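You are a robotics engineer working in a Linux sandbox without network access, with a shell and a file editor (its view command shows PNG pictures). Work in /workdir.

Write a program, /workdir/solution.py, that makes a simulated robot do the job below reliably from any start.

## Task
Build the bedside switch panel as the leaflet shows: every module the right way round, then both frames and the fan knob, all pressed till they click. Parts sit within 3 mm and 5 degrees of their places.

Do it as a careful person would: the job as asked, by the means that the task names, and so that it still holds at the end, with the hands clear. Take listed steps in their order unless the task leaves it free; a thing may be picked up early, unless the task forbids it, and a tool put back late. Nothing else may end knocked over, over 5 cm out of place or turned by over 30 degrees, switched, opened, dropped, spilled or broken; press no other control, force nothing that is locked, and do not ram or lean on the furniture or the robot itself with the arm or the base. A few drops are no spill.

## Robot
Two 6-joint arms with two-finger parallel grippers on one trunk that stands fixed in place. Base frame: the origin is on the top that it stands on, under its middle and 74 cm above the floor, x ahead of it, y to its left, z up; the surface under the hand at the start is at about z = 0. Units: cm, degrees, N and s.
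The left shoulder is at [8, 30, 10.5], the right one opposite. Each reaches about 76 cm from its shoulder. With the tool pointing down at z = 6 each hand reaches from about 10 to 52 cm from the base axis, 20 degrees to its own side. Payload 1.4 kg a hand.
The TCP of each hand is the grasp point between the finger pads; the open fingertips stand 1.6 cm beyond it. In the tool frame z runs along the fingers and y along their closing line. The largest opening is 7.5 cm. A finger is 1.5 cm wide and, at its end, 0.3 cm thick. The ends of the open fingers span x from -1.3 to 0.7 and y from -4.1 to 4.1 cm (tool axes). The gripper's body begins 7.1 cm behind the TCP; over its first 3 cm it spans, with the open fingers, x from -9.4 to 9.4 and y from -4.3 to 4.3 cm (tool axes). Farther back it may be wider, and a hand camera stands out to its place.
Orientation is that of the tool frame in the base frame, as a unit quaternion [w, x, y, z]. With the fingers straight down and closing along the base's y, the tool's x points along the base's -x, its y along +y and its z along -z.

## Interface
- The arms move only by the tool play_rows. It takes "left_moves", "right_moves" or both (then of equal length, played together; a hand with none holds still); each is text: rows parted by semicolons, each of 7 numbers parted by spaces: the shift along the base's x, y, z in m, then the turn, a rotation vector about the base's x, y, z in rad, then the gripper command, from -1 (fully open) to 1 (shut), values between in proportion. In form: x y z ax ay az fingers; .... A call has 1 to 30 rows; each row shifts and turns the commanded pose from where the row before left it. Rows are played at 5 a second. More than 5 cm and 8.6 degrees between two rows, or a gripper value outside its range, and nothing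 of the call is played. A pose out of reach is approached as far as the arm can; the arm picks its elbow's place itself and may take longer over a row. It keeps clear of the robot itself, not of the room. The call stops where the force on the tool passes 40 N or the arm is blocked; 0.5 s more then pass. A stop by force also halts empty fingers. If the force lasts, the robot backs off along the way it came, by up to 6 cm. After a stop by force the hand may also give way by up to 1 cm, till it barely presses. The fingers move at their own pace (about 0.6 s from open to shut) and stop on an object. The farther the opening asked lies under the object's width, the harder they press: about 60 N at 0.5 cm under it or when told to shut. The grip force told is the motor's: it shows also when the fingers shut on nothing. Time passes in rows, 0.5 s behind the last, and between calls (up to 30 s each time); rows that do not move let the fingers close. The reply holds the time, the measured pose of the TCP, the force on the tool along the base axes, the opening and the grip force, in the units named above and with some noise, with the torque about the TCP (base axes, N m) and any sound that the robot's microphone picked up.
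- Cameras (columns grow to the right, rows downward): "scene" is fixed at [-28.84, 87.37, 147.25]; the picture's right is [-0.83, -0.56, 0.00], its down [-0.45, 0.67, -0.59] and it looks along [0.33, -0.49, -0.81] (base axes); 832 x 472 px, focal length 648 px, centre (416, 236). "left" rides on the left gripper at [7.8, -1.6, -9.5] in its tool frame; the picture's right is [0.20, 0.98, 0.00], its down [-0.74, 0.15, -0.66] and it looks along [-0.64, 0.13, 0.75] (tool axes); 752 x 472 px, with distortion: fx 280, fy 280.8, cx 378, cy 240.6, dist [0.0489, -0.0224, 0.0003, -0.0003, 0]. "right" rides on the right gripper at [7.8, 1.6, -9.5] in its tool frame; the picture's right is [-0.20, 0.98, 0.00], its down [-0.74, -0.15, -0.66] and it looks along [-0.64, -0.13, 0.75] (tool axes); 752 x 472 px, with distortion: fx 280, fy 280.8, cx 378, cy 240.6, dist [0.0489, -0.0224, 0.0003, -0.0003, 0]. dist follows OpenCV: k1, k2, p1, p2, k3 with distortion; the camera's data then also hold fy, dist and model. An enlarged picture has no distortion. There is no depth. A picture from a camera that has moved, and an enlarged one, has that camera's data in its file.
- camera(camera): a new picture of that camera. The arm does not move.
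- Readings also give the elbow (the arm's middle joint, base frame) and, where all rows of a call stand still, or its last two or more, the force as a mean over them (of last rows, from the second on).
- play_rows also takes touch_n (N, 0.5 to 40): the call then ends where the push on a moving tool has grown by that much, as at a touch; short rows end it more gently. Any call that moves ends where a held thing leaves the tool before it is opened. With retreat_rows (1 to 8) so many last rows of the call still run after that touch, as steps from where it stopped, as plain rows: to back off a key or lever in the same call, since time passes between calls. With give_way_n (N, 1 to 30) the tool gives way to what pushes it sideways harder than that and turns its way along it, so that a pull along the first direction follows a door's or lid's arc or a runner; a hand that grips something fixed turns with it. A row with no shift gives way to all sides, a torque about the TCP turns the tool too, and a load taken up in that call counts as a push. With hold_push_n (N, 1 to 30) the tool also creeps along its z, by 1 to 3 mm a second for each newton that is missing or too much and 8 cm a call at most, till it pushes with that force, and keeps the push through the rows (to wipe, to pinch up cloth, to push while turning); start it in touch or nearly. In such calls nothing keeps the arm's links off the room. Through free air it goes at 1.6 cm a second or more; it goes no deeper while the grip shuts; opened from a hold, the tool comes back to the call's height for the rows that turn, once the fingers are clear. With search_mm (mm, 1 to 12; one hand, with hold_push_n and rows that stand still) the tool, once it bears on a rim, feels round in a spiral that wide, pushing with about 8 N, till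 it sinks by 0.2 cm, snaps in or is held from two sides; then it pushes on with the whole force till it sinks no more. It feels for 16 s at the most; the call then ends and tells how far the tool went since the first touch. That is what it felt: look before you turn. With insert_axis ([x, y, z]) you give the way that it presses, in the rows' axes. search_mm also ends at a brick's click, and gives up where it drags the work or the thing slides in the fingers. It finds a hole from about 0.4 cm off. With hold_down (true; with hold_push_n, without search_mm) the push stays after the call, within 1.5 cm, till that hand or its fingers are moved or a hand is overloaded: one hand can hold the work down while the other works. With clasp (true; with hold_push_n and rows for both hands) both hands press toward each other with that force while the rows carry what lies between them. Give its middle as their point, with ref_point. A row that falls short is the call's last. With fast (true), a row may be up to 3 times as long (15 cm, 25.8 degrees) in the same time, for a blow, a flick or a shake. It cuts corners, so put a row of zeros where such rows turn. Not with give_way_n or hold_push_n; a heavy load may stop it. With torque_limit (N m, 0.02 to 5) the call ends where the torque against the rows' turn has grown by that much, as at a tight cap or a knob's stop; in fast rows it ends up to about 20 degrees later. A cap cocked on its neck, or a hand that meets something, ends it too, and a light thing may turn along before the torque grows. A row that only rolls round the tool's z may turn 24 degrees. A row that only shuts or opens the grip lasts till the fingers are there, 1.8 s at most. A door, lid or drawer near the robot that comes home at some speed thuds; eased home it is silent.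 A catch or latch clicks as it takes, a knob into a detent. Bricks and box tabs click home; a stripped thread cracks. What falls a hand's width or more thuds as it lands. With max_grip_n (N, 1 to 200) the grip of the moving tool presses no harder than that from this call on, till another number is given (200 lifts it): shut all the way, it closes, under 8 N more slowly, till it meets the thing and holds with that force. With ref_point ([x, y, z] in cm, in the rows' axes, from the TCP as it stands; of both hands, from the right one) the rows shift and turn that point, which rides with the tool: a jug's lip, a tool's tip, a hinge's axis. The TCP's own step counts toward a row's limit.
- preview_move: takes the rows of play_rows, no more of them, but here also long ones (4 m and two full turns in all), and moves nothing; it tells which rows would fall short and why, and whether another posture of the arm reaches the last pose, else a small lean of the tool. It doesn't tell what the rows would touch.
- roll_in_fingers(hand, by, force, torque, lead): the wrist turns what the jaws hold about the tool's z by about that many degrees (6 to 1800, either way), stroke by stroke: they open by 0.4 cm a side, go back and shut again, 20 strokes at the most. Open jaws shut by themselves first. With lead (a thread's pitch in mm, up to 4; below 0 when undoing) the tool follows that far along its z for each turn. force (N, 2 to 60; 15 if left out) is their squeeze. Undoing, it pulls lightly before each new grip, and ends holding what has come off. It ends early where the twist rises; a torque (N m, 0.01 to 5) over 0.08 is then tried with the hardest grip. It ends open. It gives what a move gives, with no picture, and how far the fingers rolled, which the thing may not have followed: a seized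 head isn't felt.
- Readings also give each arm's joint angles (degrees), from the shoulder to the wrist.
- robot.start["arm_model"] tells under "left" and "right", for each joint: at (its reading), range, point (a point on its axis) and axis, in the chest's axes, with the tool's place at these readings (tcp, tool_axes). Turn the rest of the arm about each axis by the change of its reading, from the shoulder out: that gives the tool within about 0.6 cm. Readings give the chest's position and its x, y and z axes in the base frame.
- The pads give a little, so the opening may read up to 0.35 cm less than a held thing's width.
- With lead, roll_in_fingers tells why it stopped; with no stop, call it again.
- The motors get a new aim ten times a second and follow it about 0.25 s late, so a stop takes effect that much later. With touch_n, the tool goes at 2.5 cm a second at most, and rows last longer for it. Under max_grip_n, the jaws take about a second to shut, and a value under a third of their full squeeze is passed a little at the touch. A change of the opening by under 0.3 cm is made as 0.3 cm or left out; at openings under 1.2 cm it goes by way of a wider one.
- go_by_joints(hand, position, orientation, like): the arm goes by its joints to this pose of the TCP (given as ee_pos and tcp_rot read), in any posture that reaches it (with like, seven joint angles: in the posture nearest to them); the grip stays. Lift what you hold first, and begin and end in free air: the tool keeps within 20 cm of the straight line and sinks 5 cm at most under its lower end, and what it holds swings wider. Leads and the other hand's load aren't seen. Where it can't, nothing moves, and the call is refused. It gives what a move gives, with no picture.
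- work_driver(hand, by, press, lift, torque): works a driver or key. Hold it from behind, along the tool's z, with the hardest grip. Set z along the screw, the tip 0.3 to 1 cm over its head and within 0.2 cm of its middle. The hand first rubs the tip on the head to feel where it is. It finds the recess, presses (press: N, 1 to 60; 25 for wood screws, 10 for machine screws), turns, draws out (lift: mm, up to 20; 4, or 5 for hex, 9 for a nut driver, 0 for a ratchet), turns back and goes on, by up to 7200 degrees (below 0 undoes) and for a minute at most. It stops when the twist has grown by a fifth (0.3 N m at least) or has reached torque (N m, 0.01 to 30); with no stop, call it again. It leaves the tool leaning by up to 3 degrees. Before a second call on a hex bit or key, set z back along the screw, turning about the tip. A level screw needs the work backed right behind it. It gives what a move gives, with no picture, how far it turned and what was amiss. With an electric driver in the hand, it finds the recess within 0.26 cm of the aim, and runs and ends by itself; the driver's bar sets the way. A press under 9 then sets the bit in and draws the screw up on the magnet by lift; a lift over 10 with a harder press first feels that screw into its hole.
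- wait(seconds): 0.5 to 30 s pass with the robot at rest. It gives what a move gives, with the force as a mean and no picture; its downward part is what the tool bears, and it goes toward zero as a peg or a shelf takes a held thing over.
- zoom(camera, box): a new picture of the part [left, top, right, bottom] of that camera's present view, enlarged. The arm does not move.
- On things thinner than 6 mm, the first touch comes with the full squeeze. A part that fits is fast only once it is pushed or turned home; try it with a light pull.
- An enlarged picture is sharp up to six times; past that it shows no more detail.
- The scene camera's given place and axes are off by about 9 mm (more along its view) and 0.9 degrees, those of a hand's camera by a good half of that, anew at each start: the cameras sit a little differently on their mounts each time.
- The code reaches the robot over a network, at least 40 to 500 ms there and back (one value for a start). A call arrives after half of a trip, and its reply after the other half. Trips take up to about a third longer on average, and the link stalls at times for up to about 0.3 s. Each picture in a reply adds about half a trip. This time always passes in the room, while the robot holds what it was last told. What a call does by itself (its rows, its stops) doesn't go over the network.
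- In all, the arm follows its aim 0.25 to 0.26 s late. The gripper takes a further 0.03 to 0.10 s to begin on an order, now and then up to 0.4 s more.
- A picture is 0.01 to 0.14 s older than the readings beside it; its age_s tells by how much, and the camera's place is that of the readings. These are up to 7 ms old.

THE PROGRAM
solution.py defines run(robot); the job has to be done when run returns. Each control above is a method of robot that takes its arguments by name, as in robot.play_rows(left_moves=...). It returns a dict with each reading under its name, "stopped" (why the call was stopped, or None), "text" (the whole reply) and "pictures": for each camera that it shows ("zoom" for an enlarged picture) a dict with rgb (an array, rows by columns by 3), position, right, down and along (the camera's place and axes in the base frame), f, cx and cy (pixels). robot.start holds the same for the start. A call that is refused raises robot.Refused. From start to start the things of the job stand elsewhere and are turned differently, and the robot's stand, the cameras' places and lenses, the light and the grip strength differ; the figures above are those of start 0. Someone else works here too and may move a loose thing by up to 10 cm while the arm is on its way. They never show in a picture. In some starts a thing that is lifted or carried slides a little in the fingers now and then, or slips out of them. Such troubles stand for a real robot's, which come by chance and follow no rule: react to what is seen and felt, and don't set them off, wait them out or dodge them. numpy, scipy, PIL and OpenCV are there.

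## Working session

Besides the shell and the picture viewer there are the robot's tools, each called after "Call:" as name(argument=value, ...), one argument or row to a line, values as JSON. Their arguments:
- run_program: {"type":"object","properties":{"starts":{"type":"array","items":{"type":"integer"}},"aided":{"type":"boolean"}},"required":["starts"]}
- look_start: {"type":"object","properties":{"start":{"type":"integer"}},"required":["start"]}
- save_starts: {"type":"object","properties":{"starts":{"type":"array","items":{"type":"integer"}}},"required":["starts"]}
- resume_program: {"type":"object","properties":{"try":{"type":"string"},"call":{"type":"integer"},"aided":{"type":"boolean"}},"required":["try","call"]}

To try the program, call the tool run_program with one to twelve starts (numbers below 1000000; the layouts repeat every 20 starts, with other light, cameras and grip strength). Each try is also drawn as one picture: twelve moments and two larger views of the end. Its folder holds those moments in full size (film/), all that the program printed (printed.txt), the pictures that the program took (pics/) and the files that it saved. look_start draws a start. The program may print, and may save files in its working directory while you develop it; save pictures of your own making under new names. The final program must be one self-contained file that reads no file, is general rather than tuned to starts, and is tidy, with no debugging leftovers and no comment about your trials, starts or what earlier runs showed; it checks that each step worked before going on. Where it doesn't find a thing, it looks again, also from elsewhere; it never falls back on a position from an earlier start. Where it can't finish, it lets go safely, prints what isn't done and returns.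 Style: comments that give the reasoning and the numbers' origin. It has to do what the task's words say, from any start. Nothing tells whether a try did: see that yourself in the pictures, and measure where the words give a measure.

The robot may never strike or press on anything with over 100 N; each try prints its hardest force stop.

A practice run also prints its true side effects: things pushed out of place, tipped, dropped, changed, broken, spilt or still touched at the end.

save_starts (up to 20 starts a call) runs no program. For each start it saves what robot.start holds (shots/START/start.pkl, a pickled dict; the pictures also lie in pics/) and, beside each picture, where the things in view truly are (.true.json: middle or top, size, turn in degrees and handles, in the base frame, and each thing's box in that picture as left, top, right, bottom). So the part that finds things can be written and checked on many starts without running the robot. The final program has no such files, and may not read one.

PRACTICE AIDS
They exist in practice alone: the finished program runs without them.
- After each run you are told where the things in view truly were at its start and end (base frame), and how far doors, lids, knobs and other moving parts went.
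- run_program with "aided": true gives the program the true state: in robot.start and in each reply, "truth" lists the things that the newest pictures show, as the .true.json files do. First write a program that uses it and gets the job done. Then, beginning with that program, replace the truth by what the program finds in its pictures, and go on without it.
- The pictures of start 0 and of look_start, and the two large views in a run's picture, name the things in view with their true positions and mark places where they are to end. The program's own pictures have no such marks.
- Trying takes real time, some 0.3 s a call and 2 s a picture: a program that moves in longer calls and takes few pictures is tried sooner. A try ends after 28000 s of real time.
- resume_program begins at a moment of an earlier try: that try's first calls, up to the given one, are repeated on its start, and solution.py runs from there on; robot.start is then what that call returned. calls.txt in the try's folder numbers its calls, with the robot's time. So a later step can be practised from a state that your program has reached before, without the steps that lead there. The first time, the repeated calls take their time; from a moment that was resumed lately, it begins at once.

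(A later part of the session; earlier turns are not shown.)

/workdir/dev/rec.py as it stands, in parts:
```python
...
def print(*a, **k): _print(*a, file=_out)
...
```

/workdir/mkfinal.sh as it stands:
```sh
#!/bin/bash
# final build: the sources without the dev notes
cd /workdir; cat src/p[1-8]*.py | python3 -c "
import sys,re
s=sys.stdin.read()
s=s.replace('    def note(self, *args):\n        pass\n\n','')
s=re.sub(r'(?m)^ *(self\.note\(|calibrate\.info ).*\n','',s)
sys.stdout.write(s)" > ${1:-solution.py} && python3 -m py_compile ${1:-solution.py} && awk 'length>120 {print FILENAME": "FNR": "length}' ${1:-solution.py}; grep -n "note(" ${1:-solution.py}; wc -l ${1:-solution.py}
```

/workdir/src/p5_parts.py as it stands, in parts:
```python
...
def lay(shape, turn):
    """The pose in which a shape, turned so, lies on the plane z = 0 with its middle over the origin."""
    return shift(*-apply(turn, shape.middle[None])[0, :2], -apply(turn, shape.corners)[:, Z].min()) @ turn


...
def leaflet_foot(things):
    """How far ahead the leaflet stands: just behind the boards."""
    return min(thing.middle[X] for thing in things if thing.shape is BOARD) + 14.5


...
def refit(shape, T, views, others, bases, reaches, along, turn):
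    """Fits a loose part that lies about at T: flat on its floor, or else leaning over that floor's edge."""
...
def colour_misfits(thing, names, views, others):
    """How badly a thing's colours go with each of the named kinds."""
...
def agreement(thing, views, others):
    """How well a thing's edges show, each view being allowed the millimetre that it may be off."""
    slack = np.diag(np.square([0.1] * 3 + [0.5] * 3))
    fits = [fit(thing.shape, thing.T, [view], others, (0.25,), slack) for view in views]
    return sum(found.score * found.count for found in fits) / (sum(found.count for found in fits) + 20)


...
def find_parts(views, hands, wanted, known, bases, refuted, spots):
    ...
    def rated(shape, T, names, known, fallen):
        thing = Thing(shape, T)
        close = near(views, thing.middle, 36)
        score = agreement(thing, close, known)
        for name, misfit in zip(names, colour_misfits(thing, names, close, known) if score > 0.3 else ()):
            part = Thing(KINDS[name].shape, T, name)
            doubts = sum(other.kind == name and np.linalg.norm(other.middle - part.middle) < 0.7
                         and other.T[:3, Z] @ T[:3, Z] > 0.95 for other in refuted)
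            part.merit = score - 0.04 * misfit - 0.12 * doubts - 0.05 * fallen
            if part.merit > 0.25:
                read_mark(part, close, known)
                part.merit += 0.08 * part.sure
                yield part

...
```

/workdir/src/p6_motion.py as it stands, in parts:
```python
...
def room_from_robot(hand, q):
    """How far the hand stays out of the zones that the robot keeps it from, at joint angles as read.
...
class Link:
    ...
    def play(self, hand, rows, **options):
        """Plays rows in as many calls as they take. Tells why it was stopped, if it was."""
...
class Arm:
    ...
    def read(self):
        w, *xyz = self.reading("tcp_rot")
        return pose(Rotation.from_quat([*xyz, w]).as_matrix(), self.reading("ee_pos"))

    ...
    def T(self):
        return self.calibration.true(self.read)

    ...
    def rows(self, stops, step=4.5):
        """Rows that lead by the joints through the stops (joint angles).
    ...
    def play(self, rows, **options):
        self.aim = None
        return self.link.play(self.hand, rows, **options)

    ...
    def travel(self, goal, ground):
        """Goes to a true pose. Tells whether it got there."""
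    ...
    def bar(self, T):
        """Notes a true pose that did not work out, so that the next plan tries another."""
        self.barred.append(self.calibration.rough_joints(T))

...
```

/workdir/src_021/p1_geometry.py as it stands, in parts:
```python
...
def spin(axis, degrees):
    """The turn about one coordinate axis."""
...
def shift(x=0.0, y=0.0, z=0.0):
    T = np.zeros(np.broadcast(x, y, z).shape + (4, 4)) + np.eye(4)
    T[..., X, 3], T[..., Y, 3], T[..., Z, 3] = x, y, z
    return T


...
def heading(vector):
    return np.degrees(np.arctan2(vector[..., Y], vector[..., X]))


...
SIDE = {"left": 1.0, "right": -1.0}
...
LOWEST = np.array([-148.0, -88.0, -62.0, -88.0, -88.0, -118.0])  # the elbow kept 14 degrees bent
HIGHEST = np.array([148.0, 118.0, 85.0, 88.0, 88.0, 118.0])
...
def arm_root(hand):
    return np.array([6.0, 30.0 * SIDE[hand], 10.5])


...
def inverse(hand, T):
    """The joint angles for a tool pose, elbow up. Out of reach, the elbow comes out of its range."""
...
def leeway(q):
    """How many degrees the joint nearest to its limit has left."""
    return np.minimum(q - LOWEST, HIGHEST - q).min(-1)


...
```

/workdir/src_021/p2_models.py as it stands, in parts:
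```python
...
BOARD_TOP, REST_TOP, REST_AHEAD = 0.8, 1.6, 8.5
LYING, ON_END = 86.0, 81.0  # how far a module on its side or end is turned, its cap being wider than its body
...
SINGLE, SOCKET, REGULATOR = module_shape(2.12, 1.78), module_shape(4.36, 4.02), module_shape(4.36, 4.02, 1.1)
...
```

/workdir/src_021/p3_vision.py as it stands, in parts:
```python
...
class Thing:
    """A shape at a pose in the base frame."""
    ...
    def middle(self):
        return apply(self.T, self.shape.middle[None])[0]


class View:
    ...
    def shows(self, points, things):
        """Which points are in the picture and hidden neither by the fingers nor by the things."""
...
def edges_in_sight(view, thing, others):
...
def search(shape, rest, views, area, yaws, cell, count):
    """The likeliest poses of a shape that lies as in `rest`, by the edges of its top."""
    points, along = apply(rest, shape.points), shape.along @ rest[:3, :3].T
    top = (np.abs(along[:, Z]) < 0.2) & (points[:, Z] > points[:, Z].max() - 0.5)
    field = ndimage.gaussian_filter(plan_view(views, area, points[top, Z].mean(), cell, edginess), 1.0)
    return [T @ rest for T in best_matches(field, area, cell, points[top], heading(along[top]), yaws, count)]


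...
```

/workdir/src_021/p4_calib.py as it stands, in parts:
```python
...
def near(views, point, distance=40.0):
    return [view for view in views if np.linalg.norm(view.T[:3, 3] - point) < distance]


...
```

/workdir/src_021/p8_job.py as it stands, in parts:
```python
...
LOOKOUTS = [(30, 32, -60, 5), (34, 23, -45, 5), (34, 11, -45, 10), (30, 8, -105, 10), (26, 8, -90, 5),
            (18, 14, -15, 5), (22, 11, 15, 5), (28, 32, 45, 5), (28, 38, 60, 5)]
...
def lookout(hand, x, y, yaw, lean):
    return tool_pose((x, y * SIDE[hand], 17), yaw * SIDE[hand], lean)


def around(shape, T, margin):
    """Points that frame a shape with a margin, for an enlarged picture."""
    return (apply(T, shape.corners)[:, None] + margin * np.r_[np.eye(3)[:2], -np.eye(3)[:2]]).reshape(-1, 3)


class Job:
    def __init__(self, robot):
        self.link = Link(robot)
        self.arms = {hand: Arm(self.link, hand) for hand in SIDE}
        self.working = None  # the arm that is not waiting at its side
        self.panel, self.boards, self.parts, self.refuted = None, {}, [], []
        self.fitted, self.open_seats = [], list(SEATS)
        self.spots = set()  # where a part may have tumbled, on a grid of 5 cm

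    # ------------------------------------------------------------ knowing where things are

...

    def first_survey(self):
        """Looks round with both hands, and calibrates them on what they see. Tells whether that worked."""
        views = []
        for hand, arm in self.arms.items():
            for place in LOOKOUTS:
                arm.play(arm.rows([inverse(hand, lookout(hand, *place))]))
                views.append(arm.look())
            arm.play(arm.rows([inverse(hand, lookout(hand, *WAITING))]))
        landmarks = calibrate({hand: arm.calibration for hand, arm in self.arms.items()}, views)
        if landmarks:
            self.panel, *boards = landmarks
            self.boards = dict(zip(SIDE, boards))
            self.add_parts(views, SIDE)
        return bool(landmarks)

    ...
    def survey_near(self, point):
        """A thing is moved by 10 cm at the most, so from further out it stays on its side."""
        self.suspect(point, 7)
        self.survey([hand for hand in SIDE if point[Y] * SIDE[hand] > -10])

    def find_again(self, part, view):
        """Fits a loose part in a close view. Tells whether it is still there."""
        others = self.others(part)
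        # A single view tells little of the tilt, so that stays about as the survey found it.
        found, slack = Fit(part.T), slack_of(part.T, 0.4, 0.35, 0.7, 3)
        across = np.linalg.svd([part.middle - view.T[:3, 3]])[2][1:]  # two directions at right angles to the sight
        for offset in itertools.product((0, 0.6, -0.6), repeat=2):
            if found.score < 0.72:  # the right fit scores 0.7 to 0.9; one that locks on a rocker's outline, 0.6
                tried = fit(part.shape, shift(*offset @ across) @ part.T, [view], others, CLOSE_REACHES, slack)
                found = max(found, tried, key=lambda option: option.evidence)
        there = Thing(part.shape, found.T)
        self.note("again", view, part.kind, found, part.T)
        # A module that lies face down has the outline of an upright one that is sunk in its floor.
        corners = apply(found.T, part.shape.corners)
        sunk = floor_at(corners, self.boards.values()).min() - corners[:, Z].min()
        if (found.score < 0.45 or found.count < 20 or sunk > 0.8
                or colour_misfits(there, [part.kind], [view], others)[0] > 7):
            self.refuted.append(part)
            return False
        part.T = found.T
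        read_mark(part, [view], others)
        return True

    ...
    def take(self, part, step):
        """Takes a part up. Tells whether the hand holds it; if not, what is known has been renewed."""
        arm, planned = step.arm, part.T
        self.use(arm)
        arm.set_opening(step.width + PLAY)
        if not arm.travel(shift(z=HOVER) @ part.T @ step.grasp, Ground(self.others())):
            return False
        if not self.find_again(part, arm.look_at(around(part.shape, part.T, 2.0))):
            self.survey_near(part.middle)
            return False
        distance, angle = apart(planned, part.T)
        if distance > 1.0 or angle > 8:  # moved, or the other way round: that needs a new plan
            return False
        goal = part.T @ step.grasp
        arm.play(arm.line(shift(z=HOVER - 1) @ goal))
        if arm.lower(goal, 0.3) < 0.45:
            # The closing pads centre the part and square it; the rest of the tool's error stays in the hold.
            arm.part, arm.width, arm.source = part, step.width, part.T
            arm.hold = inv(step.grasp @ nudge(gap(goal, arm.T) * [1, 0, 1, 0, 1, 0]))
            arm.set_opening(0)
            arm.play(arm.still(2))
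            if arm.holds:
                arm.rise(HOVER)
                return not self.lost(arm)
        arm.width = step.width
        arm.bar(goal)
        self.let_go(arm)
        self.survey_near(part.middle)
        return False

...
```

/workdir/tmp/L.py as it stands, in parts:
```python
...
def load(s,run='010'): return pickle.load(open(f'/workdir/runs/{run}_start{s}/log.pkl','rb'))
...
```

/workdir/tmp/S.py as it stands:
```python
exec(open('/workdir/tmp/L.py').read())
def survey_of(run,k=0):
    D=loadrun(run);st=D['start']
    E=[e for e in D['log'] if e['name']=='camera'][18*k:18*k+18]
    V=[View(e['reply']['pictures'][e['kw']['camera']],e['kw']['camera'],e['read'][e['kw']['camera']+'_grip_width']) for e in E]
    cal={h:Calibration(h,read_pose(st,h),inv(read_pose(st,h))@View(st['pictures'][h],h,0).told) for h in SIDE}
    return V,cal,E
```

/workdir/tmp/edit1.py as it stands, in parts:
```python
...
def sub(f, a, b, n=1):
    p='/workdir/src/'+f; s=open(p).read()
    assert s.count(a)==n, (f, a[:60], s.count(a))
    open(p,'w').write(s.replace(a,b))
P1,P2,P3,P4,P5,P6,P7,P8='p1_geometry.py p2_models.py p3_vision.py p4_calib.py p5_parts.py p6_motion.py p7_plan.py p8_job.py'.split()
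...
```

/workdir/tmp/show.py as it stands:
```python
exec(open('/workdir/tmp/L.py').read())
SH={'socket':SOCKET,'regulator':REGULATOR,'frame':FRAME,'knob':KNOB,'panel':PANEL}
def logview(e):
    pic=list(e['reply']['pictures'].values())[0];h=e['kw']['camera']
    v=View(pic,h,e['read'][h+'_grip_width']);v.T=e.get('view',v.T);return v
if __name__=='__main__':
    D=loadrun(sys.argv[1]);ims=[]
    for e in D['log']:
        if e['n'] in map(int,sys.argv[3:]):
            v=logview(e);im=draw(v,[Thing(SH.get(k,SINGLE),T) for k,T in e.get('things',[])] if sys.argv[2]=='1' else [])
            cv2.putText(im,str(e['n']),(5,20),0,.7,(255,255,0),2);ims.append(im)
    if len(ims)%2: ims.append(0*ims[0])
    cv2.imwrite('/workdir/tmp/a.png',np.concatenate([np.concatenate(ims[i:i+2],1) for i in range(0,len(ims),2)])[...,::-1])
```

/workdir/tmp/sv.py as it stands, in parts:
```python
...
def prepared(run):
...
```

```bash
cd /workdir/tmp; export OMP_NUM_THREADS=1; cat > edit11.py <<'E'
from edit1 import *
sub(P8,'''        if (found.score < 0.45 or found.count < 20 or sunk > 0.8
                or colour_misfits(there, [part.kind], [view], others)[0] > 7):
            self.refuted.append(part)
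            return False
''','''        # The colour's misfit reaches 3 on an upright part, and 6 on a lying one with its body in the hand's shadow.
        misfit = colour_misfits(there, [part.kind], [view], others)[0]
        wrong = found.score < 0.45 or sunk > 0.8 or misfit > (4.5 if found.T[Z, Z] > 0.7 else 8)
        if wrong and len(edges_in_sight(view, part, others)) > 20:  # else other parts hide too much of it to tell
            self.refuted.append(part)
        if wrong or found.evidence < 8:
            return False
''')
sub(P8,'''around(part.shape, part.T, 2.0))):
            self.survey_near(part.middle)
''','''around(part.shape, part.T, 2.0))):
            arm.bar(arm.T)  # if it is there after all, the next look is from elsewhere
            self.survey_near(part.middle)
''')
sub(P5,'''        score = agreement(thing, close, known)
''','''        on_robot = min(np.hypot(*(thing.middle - arm_root(hand))[:2]) for hand in SIDE) < 7
        score = 0 if on_robot else agreement(thing, close, known)
''')
E
python3 edit11.py; python3 sv.py 021_start34; python3 - <<'E'
import pickle
D=pickle.load(open('/workdir/runs/021_start34/log.pkl','rb'))
seen=set()
for e in D['log']:
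    for t in e['reply'].get('truth') or []:
        if 'lamp' in t['name'] and abs(t['centre'][0]-37.9)<3 and abs(t['centre'][1]+17)<6 and tuple(t['centre']) not in seen: seen.add(tuple(t['centre'])); print(e['n'],t['centre'],t['tilt'],t['yaw'])
E
cat crop.py | head -30
```

```text
021_start34 12 88s low 0.45 off knob 0.47 d0.5 t0/0; MISSED lamp switch [37.8, -17.3, 1.8] t86
1 [37.8, -17.3, 1.8] 86 -10.0
438 [37.8, -17.2, 1.8] 86 -14.0
439 [37.6, -17.2, 5.6] 85 -5.0
# crop.py RUN:lastcall:x,y,z ... -> best 2 survey views of that point
exec(open('/workdir/tmp/show.py').read().split("\nif __name__")[0])
rows=[]
for a in sys.argv[1:]:
    run,n,p=a.split(':');p=np.array(eval(p),float);D=loadrun(run)
    E=[e for e in D['log'] if e.get('tag')=='survey' and int(n)-42<e['n']<=int(n)]
    C=[]
    for e in E:
        v=logview(e);px=v.project(p[None])[0]
        if 60<px[0]<690 and 50<px[1]<400: C.append((np.linalg.norm(v.T[:3,3]-p),e,v,px))
    C.sort(key=lambda c:c[0]);ims=[]
    for d,e,v,px in C[:3]:
        im=draw(v,[Thing(SH.get(k,SINGLE),T) for k,T in e['things'] if k!='panel'],z=3)
        im=cv2.getRectSubPix(im,(480,300),(float(px[0]*3),float(px[1]*3)));cv2.putText(im,run[4:]+' #%d'%e['n'],(5,20),0,.6,(255,255,0),2);ims.append(im)
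    while len(ims)<3: ims.append(np.zeros((300,480,3),'u1'))
    rows.append(np.concatenate(ims,1))
cv2.imwrite('/workdir/tmp/a.png',np.concatenate(rows)[...,::-1])
```

```bash
cd /workdir/tmp; export OMP_NUM_THREADS=1; python3 crop.py 021_start34:38:37.8,-17.3,1.8; cat > q53.py <<'E'
exec(open('/workdir/tmp/sv.py').read().split("\nif __name__")[0])
V,cal,B,truth=prepared('021_start34')
area=np.sort([(2,4),(leaflet_foot(B)-1,-54)],axis=0)
turn=spin(Y,LYING);yaws=np.arange(0,360,15/SINGLE.radius)
P=search(SINGLE,shift(z=BOARD_TOP)@lay(SINGLE,turn),V,area,yaws,0.15,120)
for k,T in enumerate(P):
    t=Thing(SINGLE,T)
    if np.linalg.norm(t.middle-(37.8,-17.3,1.8))<1.5:
        close=near(V,t.middle,36);f=refit(SINGLE,T,close,B,B,(0.5,0.3,0.2),0.3,4)
        print(k,t.middle,heading(T[:3,1]).round(),colour_misfits(t,['lamp'],close,B),'%.2f'%f.score,'%.2f'%agreement(Thing(SINGLE,f.T),close,B))
print([Thing(SINGLE,T).middle[:2].round().tolist() for T in P[:30]])
E
python3 q53.py
```

```text
7 [ 38.15 -17.4    1.82] -97.0 [1.73] 0.29 0.34
11 [ 38.9  -17.55   1.82] 77.0 [1.39] 0.30 0.34
83 [ 36.5  -17.4    1.82] 100.0 [3.24] 0.22 0.23
102 [ 36.65 -16.95   1.82] 77.0 [3.53] 0.23 0.24
[[28.0, -29.0], [43.0, -16.0], [43.0, -16.0], [42.0, -17.0], [29.0, -29.0], [42.0, -28.0], [43.0, -17.0], [38.0, -17.0], [42.0, -23.0], [42.0, -21.0], [38.0, -22.0], [39.0, -18.0], [42.0, -18.0], [26.0, -21.0], [38.0, -23.0], [42.0, -20.0], [42.0, -9.0], [42.0, -21.0], [43.0, -20.0], [43.0, -21.0], [39.0, -9.0], [42.0, -22.0], [42.0, -21.0], [43.0, -22.0], [42.0, -30.0], [42.0, -27.0], [30.0, -22.0], [41.0, -20.0], [43.0, -23.0], [41.0, -21.0]]
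```

View /workdir/tmp/a.png

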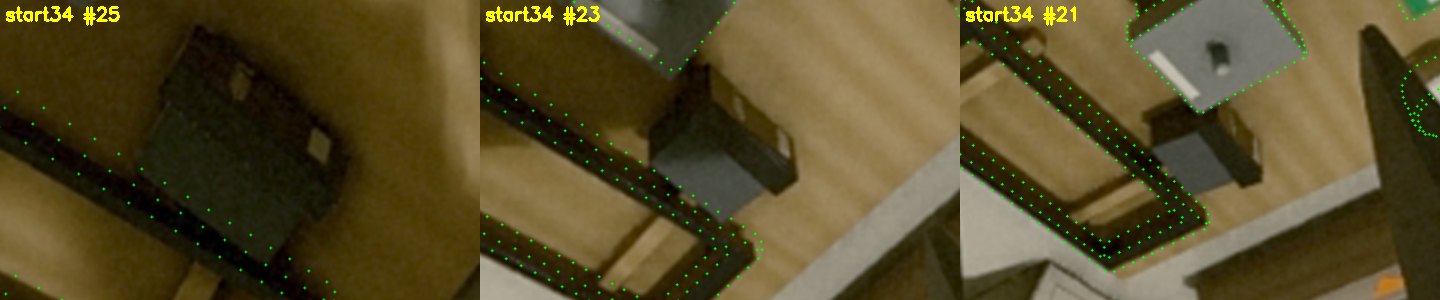

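```bash
cd /workdir/tmp; export OMP_NUM_THREADS=1; cat > edit12.py <<'E'
from edit1 import *
sub(P8,'''        self.spots = set()  # where a part may have tumbled, on a grid of 5 cm
''','''        self.spots = set()  # where a part may have tumbled, on a grid of 5 cm
        self.rounds = Counter()  # how often each hand has looked round
''')
sub(P8,'''    def first_survey(self):
''','''    def lookouts(self, hand):
        """The poses for a hand's next look round. They vary, as what one set leaves hidden or in shadow another shows."""
        turn = np.radians(137.5 * self.rounds[hand])  # by the golden angle no set comes twice
        change = np.array([2 * np.cos(turn), 2 * np.sin(turn), 12 * np.sin(2 * turn), 0]) * (turn > 0)
        self.rounds[hand] += 1
        return [lookout(hand, *(place + change * (-1) ** k)) for k, place in enumerate(LOOKOUTS)]

    def first_survey(self):
''')
sub(P8,'''            for place in LOOKOUTS:
                arm.play(arm.rows([inverse(hand, lookout(hand, *place))]))
''','''            for T in self.lookouts(hand):
                arm.play(arm.rows([np.clip(inverse(hand, T), LOWEST, HIGHEST)]))
''')
sub(P8,'''            for place in LOOKOUTS:
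                arm.travel(lookout(arm.hand, *place), ground)
''','''            for T in self.lookouts(arm.hand):
                arm.travel(T, ground)
''')
sub(P8,"""        \"\"\"The poses for a hand's next look round. They vary, as what one set leaves hidden or in shadow another shows.\"\"\"""","""        \"\"\"The poses for a hand's next look round. They vary, to show what the last ones left hidden or in shadow.\"\"\"""")
E
python3 edit12.py; cat > q54.py <<'E'
exec(open('/workdir/tmp/L.py').read())
j=Job.__new__(Job);j.rounds=Counter()
for n in range(14):
    T=np.array(j.lookouts('left'));q=inverse('left',T)
    print(n,leeway(q).round(),room_from_robot('left',q).min().round(1))
E
python3 q54.py; cat pc_a.txt pc_b.txt | wc -l;  cat pc_a.txt pc_b.txt | grep "FAIL\|LOOP\|none\|Error"
```

```text
0 [4. 5. 9. 5. 5. 5. 4. 5. 6.] 8.0
1 [2. 5. 9. 5. 5. 5. 5. 5. 6.] 7.6
2 [4. 5. 8. 5. 4. 4. 4. 6. 5.] 7.5
3 [5. 5. 9. 3. 5. 5. 4. 5. 5.] 8.1
4 [ 4.  4. 10.  3.  5.  6.  3.  6.  5.] 6.1
5 [4. 6. 7. 7. 3. 3. 5. 4. 6.] 7.2
6 [3. 5. 9. 5. 5. 5. 5. 5. 6.] 7.2
7 [5. 5. 9. 3. 5. 5. 3. 6. 4.] 6.9
8 [5. 6. 8. 4. 4. 5. 4. 5. 5.] 8.1
9 [ 3.  5. 10.  4.  5.  5.  4.  5.  6.] 6.9
10 [4. 6. 7. 7. 3. 3. 5. 5. 6.] 7.3
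11 [4. 5. 9. 4. 5. 5. 4. 5. 6.] 8.3
12 [ 5.  4. 10.  2.  5.  6.  3.  6.  4.] 6.4
13 [4. 6. 7. 6. 3. 4. 5. 5. 6.] 7.6
26
```

```bash
cd /workdir/tmp; sleep 570; cat pc_a.txt pc_b.txt | wc -l
```

```text
72
```

```bash
cd /workdir/tmp; for i in $(seq 56); do pgrep -f pc.py >/dev/null || break; sleep 10; done; cat pc_a.txt pc_b.txt | wc -l;  cat pc_a.txt pc_b.txt | grep "FAIL\|LOOP\|none\|Error"
```

```text
100
2 018_start0 020_start2 13 22 cha:FAIL[ 54. -18.   2.]t1
3 018_start0 020_start3 13 22 cha:FAIL[ 54. -18.   2.]t1
4 018_start9 019_start10 12 20 pri:none
4 021_start34 019_start6 13 17 lam:FAIL[  9. -27.   2.]t1
```

```bash
cd /workdir; export OMP_NUM_THREADS=1; rm -rf src_022; cp -r src src_022; ./mkfinal.sh; python3 -m pyflakes solution.py 2>&1 | head
```

```text
1995 solution.py
python3.13: No module named pyflakes
```

Call:
run_program(
  starts=[40,41,42,43,44,45,46,47,48,49,50,51],
  aided=false,
)

```text
start 40: the program ran to its end; ended at 1067 s after 517 calls; force stops 0; side effects: none; picture: runs/022_start40/film.png
truly, at the start (base frame, cm): switch panel middle [32.8, 4.7, 2.1], turned -94.0 degrees; lamp switch middle [30.0, -31.3, 1.8], turned -161.0 degrees; lamp switch middle [33.1, 36.7, 1.8], turned -60.0 degrees; fan regulator middle [33.9, -22.6, 3.0], turned -90.0 degrees; privacy switch middle [25.0, 26.1, 1.8], turned -163.0 degrees; lamp switch middle [27.2, 21.6, 2.5], turned -90.0 degrees; charger module middle [25.8, 40.1, 1.7], turned 98.0 degrees; service switch middle [28.2, -22.4, 1.8], turned -73.0 degrees; blank module middle [34.1, 22.2, 1.8], turned -26.0 degrees; lamp switch middle [37.0, -12.1, 1.8], turned -159.0 degrees; socket module middle [34.5, 29.6, 2.5], turned -148.0 degrees; cover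 frame middle [44.7, 28.6, 2.1], turned -90.0 degrees; cover frame middle [43.4, -20.6, 2.1], turned -90.0 degrees; fan knob middle [27.8, -13.9, 1.7], turned 12.0 degrees; parts board middle [36.2, 28.6, 0.8], turned -90.0 degrees; parts board middle [34.9, -20.6, 0.8], turned -90.0 degrees
truly, at the end (base frame, cm): switch panel middle [32.8, 4.7, 2.1], turned -94.0 degrees; lamp switch middle [36.7, -1.1, 3.7], turned -94.0 degrees; lamp switch middle [37.5, 10.0, 3.7], turned -94.0 degrees; fan regulator middle [37.1, 4.4, 4.2], turned -95.0 degrees; privacy switch middle [36.9, 1.1, 3.7], turned -94.0 degrees; lamp switch middle [37.4, 7.7, 3.7], turned -94.0 degrees; charger module middle [29.0, 10.6, 3.7], turned -94.0 degrees; service switch middle [28.8, 8.4, 3.7], turned -94.0 degrees; blank module middle [28.6, 6.2, 3.7], turned 86.0 degrees; lamp switch middle [28.5, 3.9, 3.7], turned -94.0 degrees; socket module middle [28.2, 0.6, 3.7], turned -94.0 degrees; cover frame middle [37.1, 4.4, 4.5], turned -94.0 degrees; cover frame middle [28.5, 5.0, 4.5], turned -94.0 degrees; fan knob middle [37.1, 4.4, 6.2], turned -97.0 degrees; parts board middle [36.3, 28.6, 0.8], turned -90.0 degrees; parts board middle [34.9, -20.7, 0.8], turned -90.0 degrees
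All modules, both frames and the knob clicked in.

start 41: the program ran to its end; ended at 810 s after 433 calls; force stops 0; side effects: none; picture: runs/022_start41/film.png
truly, at the start (base frame, cm): switch panel middle [28.6, -0.6, 2.1], turned -90.0 degrees; lamp switch middle [26.6, -29.0, 1.8], turned -118.0 degrees; lamp switch middle [33.9, 30.2, 2.5], turned -91.0 degrees; fan regulator middle [34.2, -25.8, 3.0], turned -91.0 degrees; privacy switch middle [25.0, 19.0, 1.8], turned 91.0 degrees; lamp switch middle [20.9, 14.0, 1.7], turned 166.0 degrees; charger module middle [24.1, 33.7, 1.8], turned -126.0 degrees; service switch middle [26.2, -23.7, 2.5], turned -91.0 degrees; blank module middle [31.7, 16.0, 1.8], turned 17.0 degrees; lamp switch middle [36.9, -18.7, 1.8], turned 49.0 degrees; socket module middle [33.8, 22.9, 2.5], turned -91.0 degrees; cover frame middle [43.3, 23.0, 2.1], turned -91.0 degrees; cover frame middle [43.7, -23.9, 2.1], turned -91.0 degrees; fan knob middle [21.2, -17.3, 1.3], turned -74.0 degrees; parts board middle [35.2, -23.8, 0.8], turned -91.0 degrees; parts board middle [34.8, 23.2, 0.8], turned -91.0 degrees
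truly, at the end (base frame, cm): switch panel middle [28.6, -0.6, 2.1], turned -90.0 degrees; lamp switch middle [24.4, -1.7, 3.7], turned -90.0 degrees; lamp switch middle [32.9, 2.8, 3.7], turned -90.0 degrees; fan regulator middle [32.9, -0.6, 4.2], turned -90.0 degrees; privacy switch middle [33.0, -3.9, 3.7], turned -90.0 degrees; lamp switch middle [33.0, -6.1, 3.7], turned -90.0 degrees; charger module middle [24.3, 5.0, 3.7], turned -90.0 degrees; service switch middle [24.3, 2.8, 3.7], turned -90.0 degrees; blank module middle [24.3, 0.6, 3.7], turned 90.0 degrees; lamp switch middle [33.0, 5.0, 3.7], turned -90.0 degrees; socket module middle [24.3, -5.0, 3.7], turned -90.0 degrees; cover frame middle [32.9, -0.6, 4.5], turned -90.0 degrees; cover frame middle [24.3, -0.6, 4.5], turned 90.0 degrees; fan knob middle [32.9, -0.6, 6.2], turned -138.0 degrees; parts board middle [34.8, 23.2, 0.8], turned -91.0 degrees; parts board middle [35.5, -23.8, 0.8], turned -91.0 degrees
All modules, both frames and the knob clicked in.

start 42: the program ran to its end; ended at 706 s after 458 calls; force stops 0; side effects: none; picture: runs/022_start42/film.png
truly, at the start (base frame, cm): switch panel middle [36.1, -1.3, 2.1], turned -98.0 degrees; lamp switch middle [26.8, -33.0, 1.8], turned -123.0 degrees; lamp switch middle [33.9, 30.5, 2.5], turned -90.0 degrees; fan regulator middle [33.9, -27.5, 3.0], turned -90.0 degrees; privacy switch middle [24.0, 23.2, 1.8], turned 167.0 degrees; lamp switch middle [25.9, 16.5, 2.5], turned -90.0 degrees; charger module middle [23.5, 32.8, 1.8], turned -169.0 degrees; service switch middle [25.9, -25.5, 2.5], turned -90.0 degrees; blank module middle [30.6, 16.4, 1.8], turned -177.0 degrees; lamp switch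 middle [33.9, -18.5, 2.5], turned -90.0 degrees; socket module middle [33.9, 23.2, 2.5], turned -90.0 degrees; cover frame middle [43.4, 23.5, 2.1], turned -90.0 degrees; cover frame middle [43.4, -25.5, 2.1], turned -90.0 degrees; fan knob middle [28.5, -17.7, 1.7], turned 9.0 degrees; parts board middle [34.9, -25.5, 0.8], turned -90.0 degrees; parts board middle [34.9, 23.5, 0.8], turned -90.0 degrees
truly, at the end (base frame, cm): switch panel middle [36.1, -1.3, 2.1], turned -98.0 degrees; lamp switch middle [31.7, -1.8, 3.7], turned -98.0 degrees; lamp switch middle [40.9, 1.4, 3.7], turned -98.0 degrees; fan regulator middle [40.4, -1.9, 4.2], turned -98.0 degrees; privacy switch middle [39.9, -5.2, 3.7], turned -98.0 degrees; lamp switch middle [41.1, 3.6, 3.7], turned -98.0 degrees; charger module middle [32.6, 4.8, 3.7], turned -98.0 degrees; service switch middle [32.3, 2.6, 3.7], turned -98.0 degrees; blank module middle [32.0, 0.4, 3.7], turned 82.0 degrees; lamp switch middle [39.6, -7.4, 3.7], turned -98.0 degrees; socket module middle [31.2, -5.1, 3.7], turned -98.0 degrees; cover frame middle [40.4, -1.9, 4.5], turned -98.0 degrees; cover frame middle [31.9, -0.7, 4.5], turned -98.0 degrees; fan knob middle [40.4, -1.9, 6.2], turned 2.0 degrees; parts board middle [34.9, -25.5, 0.8], turned -90.0 degrees; parts board middle [34.9, 23.5, 0.8], turned -90.0 degrees
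All modules, both frames and the knob clicked in.

start 43: the program ran to its end; ended at 784 s after 487 calls; force stops 1, the hardest at 40 N; side effects: none; picture: runs/022_start43/film.png
truly, at the start (base frame, cm): switch panel middle [26.0, -6.8, 2.1], turned 179.0 degrees; lamp switch middle [23.5, -38.0, 1.8], turned 107.0 degrees; lamp switch middle [34.9, 25.2, 2.5], turned -90.0 degrees; fan regulator middle [33.9, -32.5, 3.0], turned -90.0 degrees; privacy switch middle [24.6, 20.6, 1.8], turned -41.0 degrees; lamp switch middle [21.9, 11.7, 1.6], turned -171.0 degrees; charger module middle [25.1, 26.5, 1.8], turned -72.0 degrees; service switch middle [25.9, -32.8, 1.8], turned -19.0 degrees; blank module middle [34.9, 10.7, 2.5], turned -90.0 degrees; lamp switch middle [31.2, -23.4, 1.8], turned -171.0 degrees; socket module middle [32.9, 19.6, 2.5], turned -101.0 degrees; cover frame middle [44.4, 18.2, 2.1], turned -90.0 degrees; cover frame middle [43.4, -30.5, 2.1], turned -90.0 degrees; fan knob middle [21.2, -20.1, 1.4], turned -153.0 degrees; parts board middle [34.9, -30.5, 0.8], turned -90.0 degrees; parts board middle [35.9, 18.2, 0.8], turned -90.0 degrees
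truly, at the end (base frame, cm): switch panel middle [26.0, -6.8, 2.1], turned 179.0 degrees; lamp switch middle [31.4, -11.2, 3.7], turned 179.0 degrees; lamp switch middle [29.2, -11.1, 3.7], turned 179.0 degrees; fan regulator middle [25.9, -11.1, 4.2], turned 179.0 degrees; privacy switch middle [22.5, -11.0, 3.7], turned 178.0 degrees; lamp switch middle [24.9, -2.4, 3.7], turned 179.0 degrees; charger module middle [31.6, -2.6, 3.7], turned 179.0 degrees; service switch middle [29.4, -2.5, 3.7], turned 179.0 degrees; blank module middle [27.2, -2.5, 3.7], turned -1.0 degrees; lamp switch middle [20.3, -11.0, 3.7], turned 179.0 degrees; socket module middle [21.6, -2.4, 3.7], turned 178.0 degrees; cover frame middle [25.9, -11.1, 4.5], turned -1.0 degrees; cover frame middle [26.1, -2.5, 4.5], turned 179.0 degrees; fan knob middle [25.9, -11.1, 6.2], turned -18.0 degrees; parts board middle [34.9, -30.5, 0.8], turned -90.0 degrees; parts board middle [35.9, 18.2, 0.8], turned -90.0 degrees
All modules, both frames and the knob clicked in.

start 44: the program ran to its end; ended at 672 s after 430 calls; force stops 0; side effects: none; picture: runs/022_start44/film.png
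truly, at the start (base frame, cm): switch panel middle [33.8, -2.2, 2.1], turned -94.0 degrees; lamp switch middle [24.2, -36.1, 1.8], turned -80.0 degrees; lamp switch middle [33.7, 31.7, 2.5], turned -89.0 degrees; fan regulator middle [33.9, -27.5, 3.0], turned -90.0 degrees; privacy switch middle [25.8, 24.6, 2.5], turned -89.0 degrees; lamp switch middle [27.1, 16.7, 1.8], turned -156.0 degrees; charger module middle [25.7, 31.6, 2.5], turned -89.0 degrees; service switch middle [28.3, -29.7, 1.8], turned 71.0 degrees; blank module middle [33.9, 17.2, 2.5], turned -89.0 degrees; lamp switch middle [29.9, -18.9, 1.8], turned 178.0 degrees; socket module middle [33.8, 24.4, 2.5], turned -89.0 degrees; cover frame middle [43.3, 24.8, 2.1], turned -89.0 degrees; cover frame middle [43.4, -25.5, 2.1], turned -90.0 degrees; parts board middle [34.8, 24.7, 0.8], turned -89.0 degrees; parts board middle [34.9, -25.5, 0.8], turned -90.0 degrees; leaflet middle [60.9, 7.6, 13.3], turned -95.0 degrees
truly, at the end (base frame, cm): switch panel middle [33.8, -2.2, 2.1], turned -94.0 degrees; lamp switch middle [38.5, 3.0, 3.7], turned -94.0 degrees; lamp switch middle [38.3, 0.8, 3.7], turned -93.0 degrees; fan regulator middle [38.1, -2.5, 4.2], turned -94.0 degrees; privacy switch middle [37.9, -5.8, 3.7], turned -93.0 degrees; lamp switch middle [29.5, -3.1, 3.7], turned -94.0 degrees; charger module middle [29.9, 3.6, 3.7], turned -94.0 degrees; service switch middle [29.7, 1.4, 3.7], turned -94.0 degrees; blank module middle [29.6, -0.9, 3.7], turned -94.0 degrees; lamp switch middle [37.8, -8.0, 3.7], turned -94.0 degrees; socket module middle [29.2, -6.4, 3.7], turned -93.0 degrees; cover frame middle [38.1, -2.5, 4.5], turned -94.0 degrees; cover frame middle [29.5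, -2.0, 4.5], turned 87.0 degrees; fan knob middle [38.1, -2.5, 6.2], turned 116.0 degrees; parts board middle [34.9, -25.5, 0.8], turned -90.0 degrees; parts board middle [34.8, 24.7, 0.8], turned -89.0 degrees
All modules, both frames and the knob clicked in.

start 45: the program ran to its end; ended at 668 s after 375 calls; force stops 0; side effects: none; picture: runs/022_start45/film.png
truly, at the start (base frame, cm): switch panel middle [33.3, -1.3, 2.1], turned -81.0 degrees; lamp switch middle [28.3, -31.5, 1.8], turned -90.0 degrees; lamp switch middle [33.9, 30.5, 2.5], turned -90.0 degrees; fan regulator middle [34.2, -24.6, 3.0], turned 71.0 degrees; privacy switch middle [25.2, 21.6, 1.8], turned 113.0 degrees; lamp switch middle [22.9, 16.2, 1.8], turned 72.0 degrees; charger module middle [25.9, 31.6, 1.8], turned -93.0 degrees; service switch middle [25.9, -25.5, 2.5], turned -90.0 degrees; blank module middle [33.9, 16.0, 2.5], turned -90.0 degrees; lamp switch middle [33.9, -18.5, 2.5], turned -90.0 degrees; socket module middle [33.9, 23.2, 2.5], turned -90.0 degrees; cover frame middle [43.4, 23.5, 2.1], turned -90.0 degrees; cover frame middle [43.4, -25.5, 2.1], turned -90.0 degrees; fan knob middle [23.6, -17.4, 1.7], turned 11.0 degrees; parts board middle [34.9, -25.5, 0.8], turned -90.0 degrees; parts board middle [34.9, 23.5, 0.8], turned -90.0 degrees
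truly, at the end (base frame, cm): switch panel middle [33.3, -1.3, 2.1], turned -81.0 degrees; lamp switch middle [29.3, -3.1, 3.7], turned -81.0 degrees; lamp switch middle [37.1, 2.6, 3.7], turned -82.0 degrees; fan regulator middle [37.6, -0.7, 4.2], turned -81.0 degrees; privacy switch middle [38.1, -4.0, 3.7], turned -81.0 degrees; lamp switch middle [38.4, -6.2, 3.7], turned -81.0 degrees; charger module middle [28.2, 3.5, 3.7], turned -81.0 degrees; service switch middle [28.6, 1.3, 3.7], turned -81.0 degrees; blank module middle [28.9, -0.9, 3.7], turned -81.0 degrees; lamp switch middle [36.7, 4.8, 3.7], turned -81.0 degrees; socket module middle [29.8, -6.4, 3.7], turned -81.0 degrees; cover frame middle [37.6, -0.7, 4.5], turned -81.0 degrees; cover frame middle [29.1, -2.0, 4.5], turned -81.0 degrees; fan knob middle [37.6, -0.7, 6.2], turned -117.0 degrees; parts board middle [34.9, -25.5, 0.8], turned -90.0 degrees; parts board middle [34.9, 23.5, 0.8], turned -90.0 degrees
All modules, both frames and the knob clicked in.

start 46: the program ran to its end; ended at 565 s after 365 calls; force stops 0; side effects: none; picture: runs/022_start46/film.png
truly, at the start (base frame, cm): switch panel middle [27.8, -0.9, 2.1], turned -97.0 degrees; lamp switch middle [23.8, -32.7, 1.8], turned -174.0 degrees; lamp switch middle [33.9, 30.5, 2.5], turned -90.0 degrees; fan regulator middle [33.0, -34.7, 3.0], turned -161.0 degrees; privacy switch middle [25.9, 23.5, 2.5], turned -90.0 degrees; lamp switch middle [25.9, 16.5, 2.5], turned -90.0 degrees; charger module middle [24.5, 32.1, 1.8], turned -136.0 degrees; service switch middle [26.1, -25.7, 2.5], turned -92.0 degrees; blank module middle [33.9, 16.0, 2.5], turned -90.0 degrees; lamp switch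 middle [37.8, -17.0, 1.8], turned -167.0 degrees; socket module middle [33.9, 23.2, 2.5], turned -90.0 degrees; cover frame middle [43.4, 23.5, 2.1], turned -90.0 degrees; cover frame middle [43.6, -26.2, 2.1], turned -92.0 degrees; fan knob middle [22.9, -21.3, 1.7], turned -64.0 degrees; parts board middle [35.1, -25.9, 0.8], turned -92.0 degrees; parts board middle [34.9, 23.5, 0.8], turned -90.0 degrees
truly, at the end (base frame, cm): switch panel middle [27.8, -0.9, 2.1], turned -97.0 degrees; lamp switch middle [31.4, -7.0, 3.7], turned -97.0 degrees; lamp switch middle [32.4, 1.9, 3.7], turned -97.0 degrees; fan regulator middle [32.1, -1.5, 4.2], turned -97.0 degrees; privacy switch middle [31.7, -4.8, 3.7], turned -97.0 degrees; lamp switch middle [32.7, 4.1, 3.7], turned -97.0 degrees; charger module middle [24.2, 5.1, 3.7], turned -97.0 degrees; service switch middle [23.9, 2.9, 3.7], turned -97.0 degrees; blank module middle [23.7, 0.7, 3.7], turned -97.0 degrees; lamp switch middle [23.4, -1.5, 3.7], turned -97.0 degrees; socket module middle [23.0, -4.8, 3.7], turned -97.0 degrees; cover frame middle [32.1, -1.5, 4.5], turned -97.0 degrees; cover frame middle [23.5, -0.4, 4.5], turned 83.0 degrees; fan knob middle [32.1, -1.5, 6.2], turned 160.0 degrees; parts board middle [35.2, -25.9, 0.8], turned -92.0 degrees; parts board middle [34.9, 23.5, 0.8], turned -90.0 degrees
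All modules, both frames and the knob clicked in.

start 47: the program ran to its end; ended at 701 s after 444 calls; force stops 0; side effects: none; picture: runs/022_start47/film.png
truly, at the start (base frame, cm): switch panel middle [31.6, -5.5, 2.1], turned -93.0 degrees; lamp switch middle [26.7, -40.7, 2.5], turned -86.0 degrees; lamp switch middle [34.6, 27.5, 1.8], turned 51.0 degrees; fan regulator middle [33.3, -40.7, 3.0], turned -102.0 degrees; privacy switch middle [28.8, 18.6, 1.8], turned -8.0 degrees; charger module middle [24.5, 28.6, 1.8], turned 51.0 degrees; service switch middle [23.6, -33.4, 1.8], turned -141.0 degrees; blank module middle [33.9, 11.0, 2.5], turned -90.0 degrees; lamp switch middle [38.2, -29.1, 1.8], turned -4.0 degrees; socket module middle [33.9, 18.2, 2.5], turned -90.0 degrees; cover frame middle [43.4, 18.5, 2.1], turned -90.0 degrees; cover frame middle [43.7, -32.6, 2.1], turned -86.0 degrees; fan knob middle [22.9, -22.2, 1.5], turned 42.0 degrees; parts board middle [35.2, -33.1, 0.8], turned -86.0 degrees; parts board middle [34.9, 18.5, 0.8], turned -90.0 degrees; leaflet middle [61.7, -4.2, 13.3], turned -89.0 degrees
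truly, at the end (base frame, cm): switch panel middle [31.6, -5.5, 2.1], turned -93.0 degrees; lamp switch middle [36.0, -2.3, 3.7], turned -93.0 degrees; lamp switch middle [35.7, -11.2, 3.7], turned -93.0 degrees; fan regulator middle [35.9, -5.7, 4.2], turned -92.0 degrees; privacy switch middle [35.8, -9.0, 3.7], turned -93.0 degrees; lamp switch middle [27.2, -6.4, 3.7], turned -93.0 degrees; charger module middle [27.6, 0.3, 3.7], turned -93.0 degrees; service switch middle [27.4, -1.9, 3.7], turned -93.0 degrees; blank module middle [27.4, -4.2, 3.7], turned -93.0 degrees; lamp switch middle [36.2, -0.1, 3.7], turned -93.0 degrees; socket module middle [27.1, -9.7, 3.7], turned -92.0 degrees; cover frame middle [35.9, -5.7, 4.5], turned -92.0 degrees; cover frame middle [27.3, -5.3, 4.5], turned -93.0 degrees; fan knob middle [35.9, -5.7, 6.2], turned 43.0 degrees; parts board middle [35.3, -33.1, 0.8], turned -86.0 degrees; parts board middle [34.9, 18.5, 0.8], turned -90.0 degrees
All modules, both frames and the knob clicked in.

start 48: the program ran to its end; ended at 716 s after 424 calls; force stops 1, the hardest at 40 N; side effects: none; picture: runs/022_start48/film.png
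truly, at the start (base frame, cm): switch panel middle [29.2, -0.4, 2.1], turned -93.0 degrees; lamp switch middle [28.3, -35.7, 1.8], turned 45.0 degrees; lamp switch middle [34.4, 32.5, 1.8], turned -73.0 degrees; fan regulator middle [31.0, -27.2, 3.0], turned 169.0 degrees; lamp switch middle [22.6, 18.2, 1.8], turned 24.0 degrees; charger module middle [25.9, 30.5, 2.5], turned -90.0 degrees; service switch middle [24.2, -26.5, 1.8], turned -107.0 degrees; blank module middle [32.1, 16.7, 1.8], turned 147.0 degrees; lamp switch middle [34.1, -19.0, 2.5], turned -90.0 degrees; socket module middle [32.4, 26.3, 2.5], turned -156.0 degrees; cover frame middle [43.4, 23.5, 2.1], turned -90.0 degrees; cover frame middle [43.6, -26.0, 2.1], turned -90.0 degrees; fan knob middle [24.0, -15.3, 1.7], turned -47.0 degrees; parts board middle [35.1, -26.0, 0.8], turned -90.0 degrees; parts board middle [34.9, 23.5, 0.8], turned -90.0 degrees; leaflet middle [60.4, -1.6, 13.3], turned -92.0 degrees
truly, at the end (base frame, cm): switch panel middle [29.2, -0.4, 2.1], turned -93.0 degrees; lamp switch middle [33.2, -6.2, 3.7], turned -93.0 degrees; lamp switch middle [24.8, -1.3, 3.7], turned -92.0 degrees; fan regulator middle [33.5, -0.6, 4.2], turned -93.0 degrees; privacy switch middle [33.3, -4.0, 3.7], turned -93.0 degrees; lamp switch middle [33.7, 4.9, 3.7], turned -93.0 degrees; charger module middle [25.2, 5.3, 3.7], turned -93.0 degrees; service switch middle [25.0, 3.1, 3.7], turned -93.0 degrees; blank module middle [24.9, 0.9, 3.7], turned 87.0 degrees; lamp switch middle [33.6, 2.7, 3.7], turned -93.0 degrees; socket module middle [24.7, -4.7, 3.7], turned -93.0 degrees; cover frame middle [33.5, -0.6, 4.5], turned -93.0 degrees; cover frame middle [24.9,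 -0.2, 4.5], turned 87.0 degrees; fan knob middle [33.5, -0.6, 6.2], turned 178.0 degrees; parts board middle [35.1, -26.0, 0.8], turned -90.0 degrees; parts board middle [34.9, 23.5, 0.8], turned -90.0 degrees
All modules, both frames and the knob clicked in.

start 49: the program ran to its end; ended at 754 s after 469 calls; force stops 0; side effects: none; picture: runs/022_start49/film.png
truly, at the start (base frame, cm): switch panel middle [29.4, 8.6, 2.1], turned -90.0 degrees; lamp switch middle [25.5, -24.2, 1.8], turned -150.0 degrees; lamp switch middle [30.8, 39.9, 1.8], turned -112.0 degrees; fan regulator middle [33.0, -24.3, 3.0], turned 161.0 degrees; privacy switch middle [26.4, 33.4, 2.5], turned -88.0 degrees; lamp switch middle [21.1, 27.7, 1.5], turned -168.0 degrees; charger module middle [23.7, 39.0, 1.8], turned -29.0 degrees; service switch middle [26.2, -17.3, 1.8], turned 62.0 degrees; blank module middle [37.7, 25.4, 1.8], turned -70.0 degrees; lamp switch middle [34.3, -8.8, 2.5], turned -95.0 degrees; socket module middle [34.4, 33.3, 2.5], turned -88.0 degrees; cover frame middle [43.9, 33.8, 2.1], turned -88.0 degrees; cover frame middle [43.2, -16.6, 2.1], turned -95.0 degrees; fan knob middle [26.4, -8.1, 1.7], turned -95.0 degrees; parts board middle [35.4, 33.6, 0.8], turned -88.0 degrees; parts board middle [34.7, -15.9, 0.8], turned -95.0 degrees
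truly, at the end (base frame, cm): switch panel middle [29.4, 8.6, 2.1], turned -90.0 degrees; lamp switch middle [33.6, 3.0, 3.7], turned -90.0 degrees; lamp switch middle [33.6, 14.1, 3.7], turned -90.0 degrees; fan regulator middle [33.7, 8.6, 4.2], turned -90.0 degrees; privacy switch middle [33.7, 5.2, 3.7], turned -90.0 degrees; lamp switch middle [25.0, 7.5, 3.7], turned -91.0 degrees; charger module middle [25.1, 14.1, 3.7], turned -91.0 degrees; service switch middle [25.0, 11.9, 3.7], turned -90.0 degrees; blank module middle [25.0, 9.7, 3.7], turned -90.0 degrees; lamp switch middle [33.7, 11.9, 3.7], turned -90.0 degrees; socket module middle [25.1, 4.1, 3.7], turned -90.0 degrees; cover frame middle [33.7, 8.6, 4.5], turned -90.0 degrees; cover frame middle [25.1, 8.6, 4.5], turned -90.0 degrees; fan knob middle [33.7, 8.6, 6.2], turned -73.0 degrees; parts board middle [35.3, 33.6, 0.8], turned -88.0 degrees; parts board middle [34.7, -15.9, 0.8], turned -95.0 degrees
All modules, both frames and the knob clicked in.

start 50: the program ran to its end; ended at 804 s after 481 calls; force stops 0; side effects: none; picture: runs/022_start50/film.png
truly, at the start (base frame, cm): switch panel middle [34.0, -9.1, 2.1], turned 91.0 degrees; lamp switch middle [25.9, -43.1, 1.8], turned 84.0 degrees; lamp switch middle [33.9, 20.5, 2.5], turned -90.0 degrees; fan regulator middle [29.0, -30.6, 3.0], turned -91.0 degrees; privacy switch middle [25.9, 13.5, 2.5], turned -90.0 degrees; lamp switch middle [24.0, 6.2, 1.8], turned 20.0 degrees; charger module middle [24.2, 22.7, 1.8], turned 134.0 degrees; service switch middle [29.0, -37.9, 1.8], turned -57.0 degrees; blank module middle [33.9, 6.0, 2.5], turned -90.0 degrees; lamp switch middle [37.6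, -26.4, 1.8], turned 86.0 degrees; socket module middle [34.9, 13.6, 2.5], turned -157.0 degrees; cover frame middle [43.4, 13.5, 2.1], turned -90.0 degrees; cover frame middle [44.5, -33.2, 2.1], turned -91.0 degrees; fan knob middle [23.8, -24.9, 1.7], turned -68.0 degrees; parts board middle [36.0, -33.0, 0.8], turned -91.0 degrees; parts board middle [34.9, 13.5, 0.8], turned -90.0 degrees
truly, at the end (base frame, cm): switch panel middle [34.0, -9.1, 2.1], turned 91.0 degrees; lamp switch middle [38.3, -7.9, 3.7], turned 91.0 degrees; lamp switch middle [29.7, -12.6, 3.7], turned 91.0 degrees; fan regulator middle [29.7, -9.2, 4.2], turned 92.0 degrees; privacy switch middle [29.7, -5.9, 3.7], turned 91.0 degrees; lamp switch middle [29.9, -14.8, 3.7], turned 91.0 degrees; charger module middle [38.4, -14.6, 3.7], turned 92.0 degrees; service switch middle [38.4, -12.4, 3.7], turned 91.0 degrees; blank module middle [38.4, -10.1, 3.7], turned -89.0 degrees; lamp switch middle [29.6, -3.7, 3.7], turned 91.0 degrees; socket module middle [38.2, -4.6, 3.7], turned 92.0 degrees; cover frame middle [29.7, -9.2, 4.5], turned -89.0 degrees; cover frame middle [38.3, -9.0, 4.5], turned -88.0 degrees; fan knob middle [29.7, -9.2, 6.2], turned 134.0 degrees; parts board middle [36.0, -33.0, 0.8], turned -91.0 degrees; parts board middle [34.9, 13.5, 0.8], turned -90.0 degrees
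All modules, both frames and the knob clicked in.

start 51: the program ran to its end; ended at 703 s after 451 calls; force stops 2, the hardest at 40 N; side effects: none; picture: runs/022_start51/film.png
truly, at the start (base frame, cm): switch panel middle [32.3, -6.4, 2.1], turned -91.0 degrees; lamp switch middle [19.0, -38.2, 1.8], turned 176.0 degrees; lamp switch middle [26.7, 23.7, 1.8], turned 11.0 degrees; fan regulator middle [29.1, -33.8, 3.0], turned 71.0 degrees; lamp switch middle [20.2, 11.2, 2.5], turned -94.0 degrees; charger module middle [20.0, 22.8, 1.8], turned -68.0 degrees; service switch middle [23.9, -33.0, 1.8], turned 5.0 degrees; lamp switch middle [28.9, -23.5, 2.5], turned -90.0 degrees; socket module middle [29.6, 17.1, 2.5], turned -4.0 degrees; cover frame middle [38.2, 16.9, 2.1], turned -94.0 degrees; cover frame middle [38.4, -30.5, 2.1], turned -90.0 degrees; fan knob middle [17.8, -21.4, 1.7], turned 139.0 degrees; parts board middle [29.9, -30.5, 0.8], turned -90.0 degrees; parts board middle [29.7, 17.5, 0.8], turned -94.0 degrees; leaflet middle [58.1, -12.0, 13.3], turned -90.0 degrees
truly, at the end (base frame, cm): switch panel middle [32.3, -6.4, 2.1], turned -91.0 degrees; lamp switch middle [28.0, -7.4, 3.7], turned -91.0 degrees; lamp switch middle [36.5, -12.1, 3.7], turned -91.0 degrees; fan regulator middle [36.6, -6.5, 4.2], turned -91.0 degrees; privacy switch middle [36.6, -9.8, 3.7], turned -91.0 degrees; lamp switch middle [36.8, -1.0, 3.7], turned -91.0 degrees; charger module middle [28.2, -0.8, 3.7], turned -91.0 degrees; service switch middle [28.1, -3.0, 3.7], turned -91.0 degrees; blank module middle [28.1, -5.2, 3.7], turned -91.0 degrees; lamp switch middle [36.7, -3.2, 3.7], turned -91.0 degrees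; socket module middle [27.9, -10.7, 3.7], turned -91.0 degrees; cover frame middle [36.6, -6.5, 4.5], turned -91.0 degrees; cover frame middle [28.0, -6.3, 4.5], turned -91.0 degrees; fan knob middle [36.6, -6.5, 6.2], turned -93.0 degrees; parts board middle [29.9, -30.5, 0.8], turned -90.0 degrees; parts board middle [29.8, 17.5, 0.8], turned -94.0 degrees
All modules, both frames and the knob clicked in.
```

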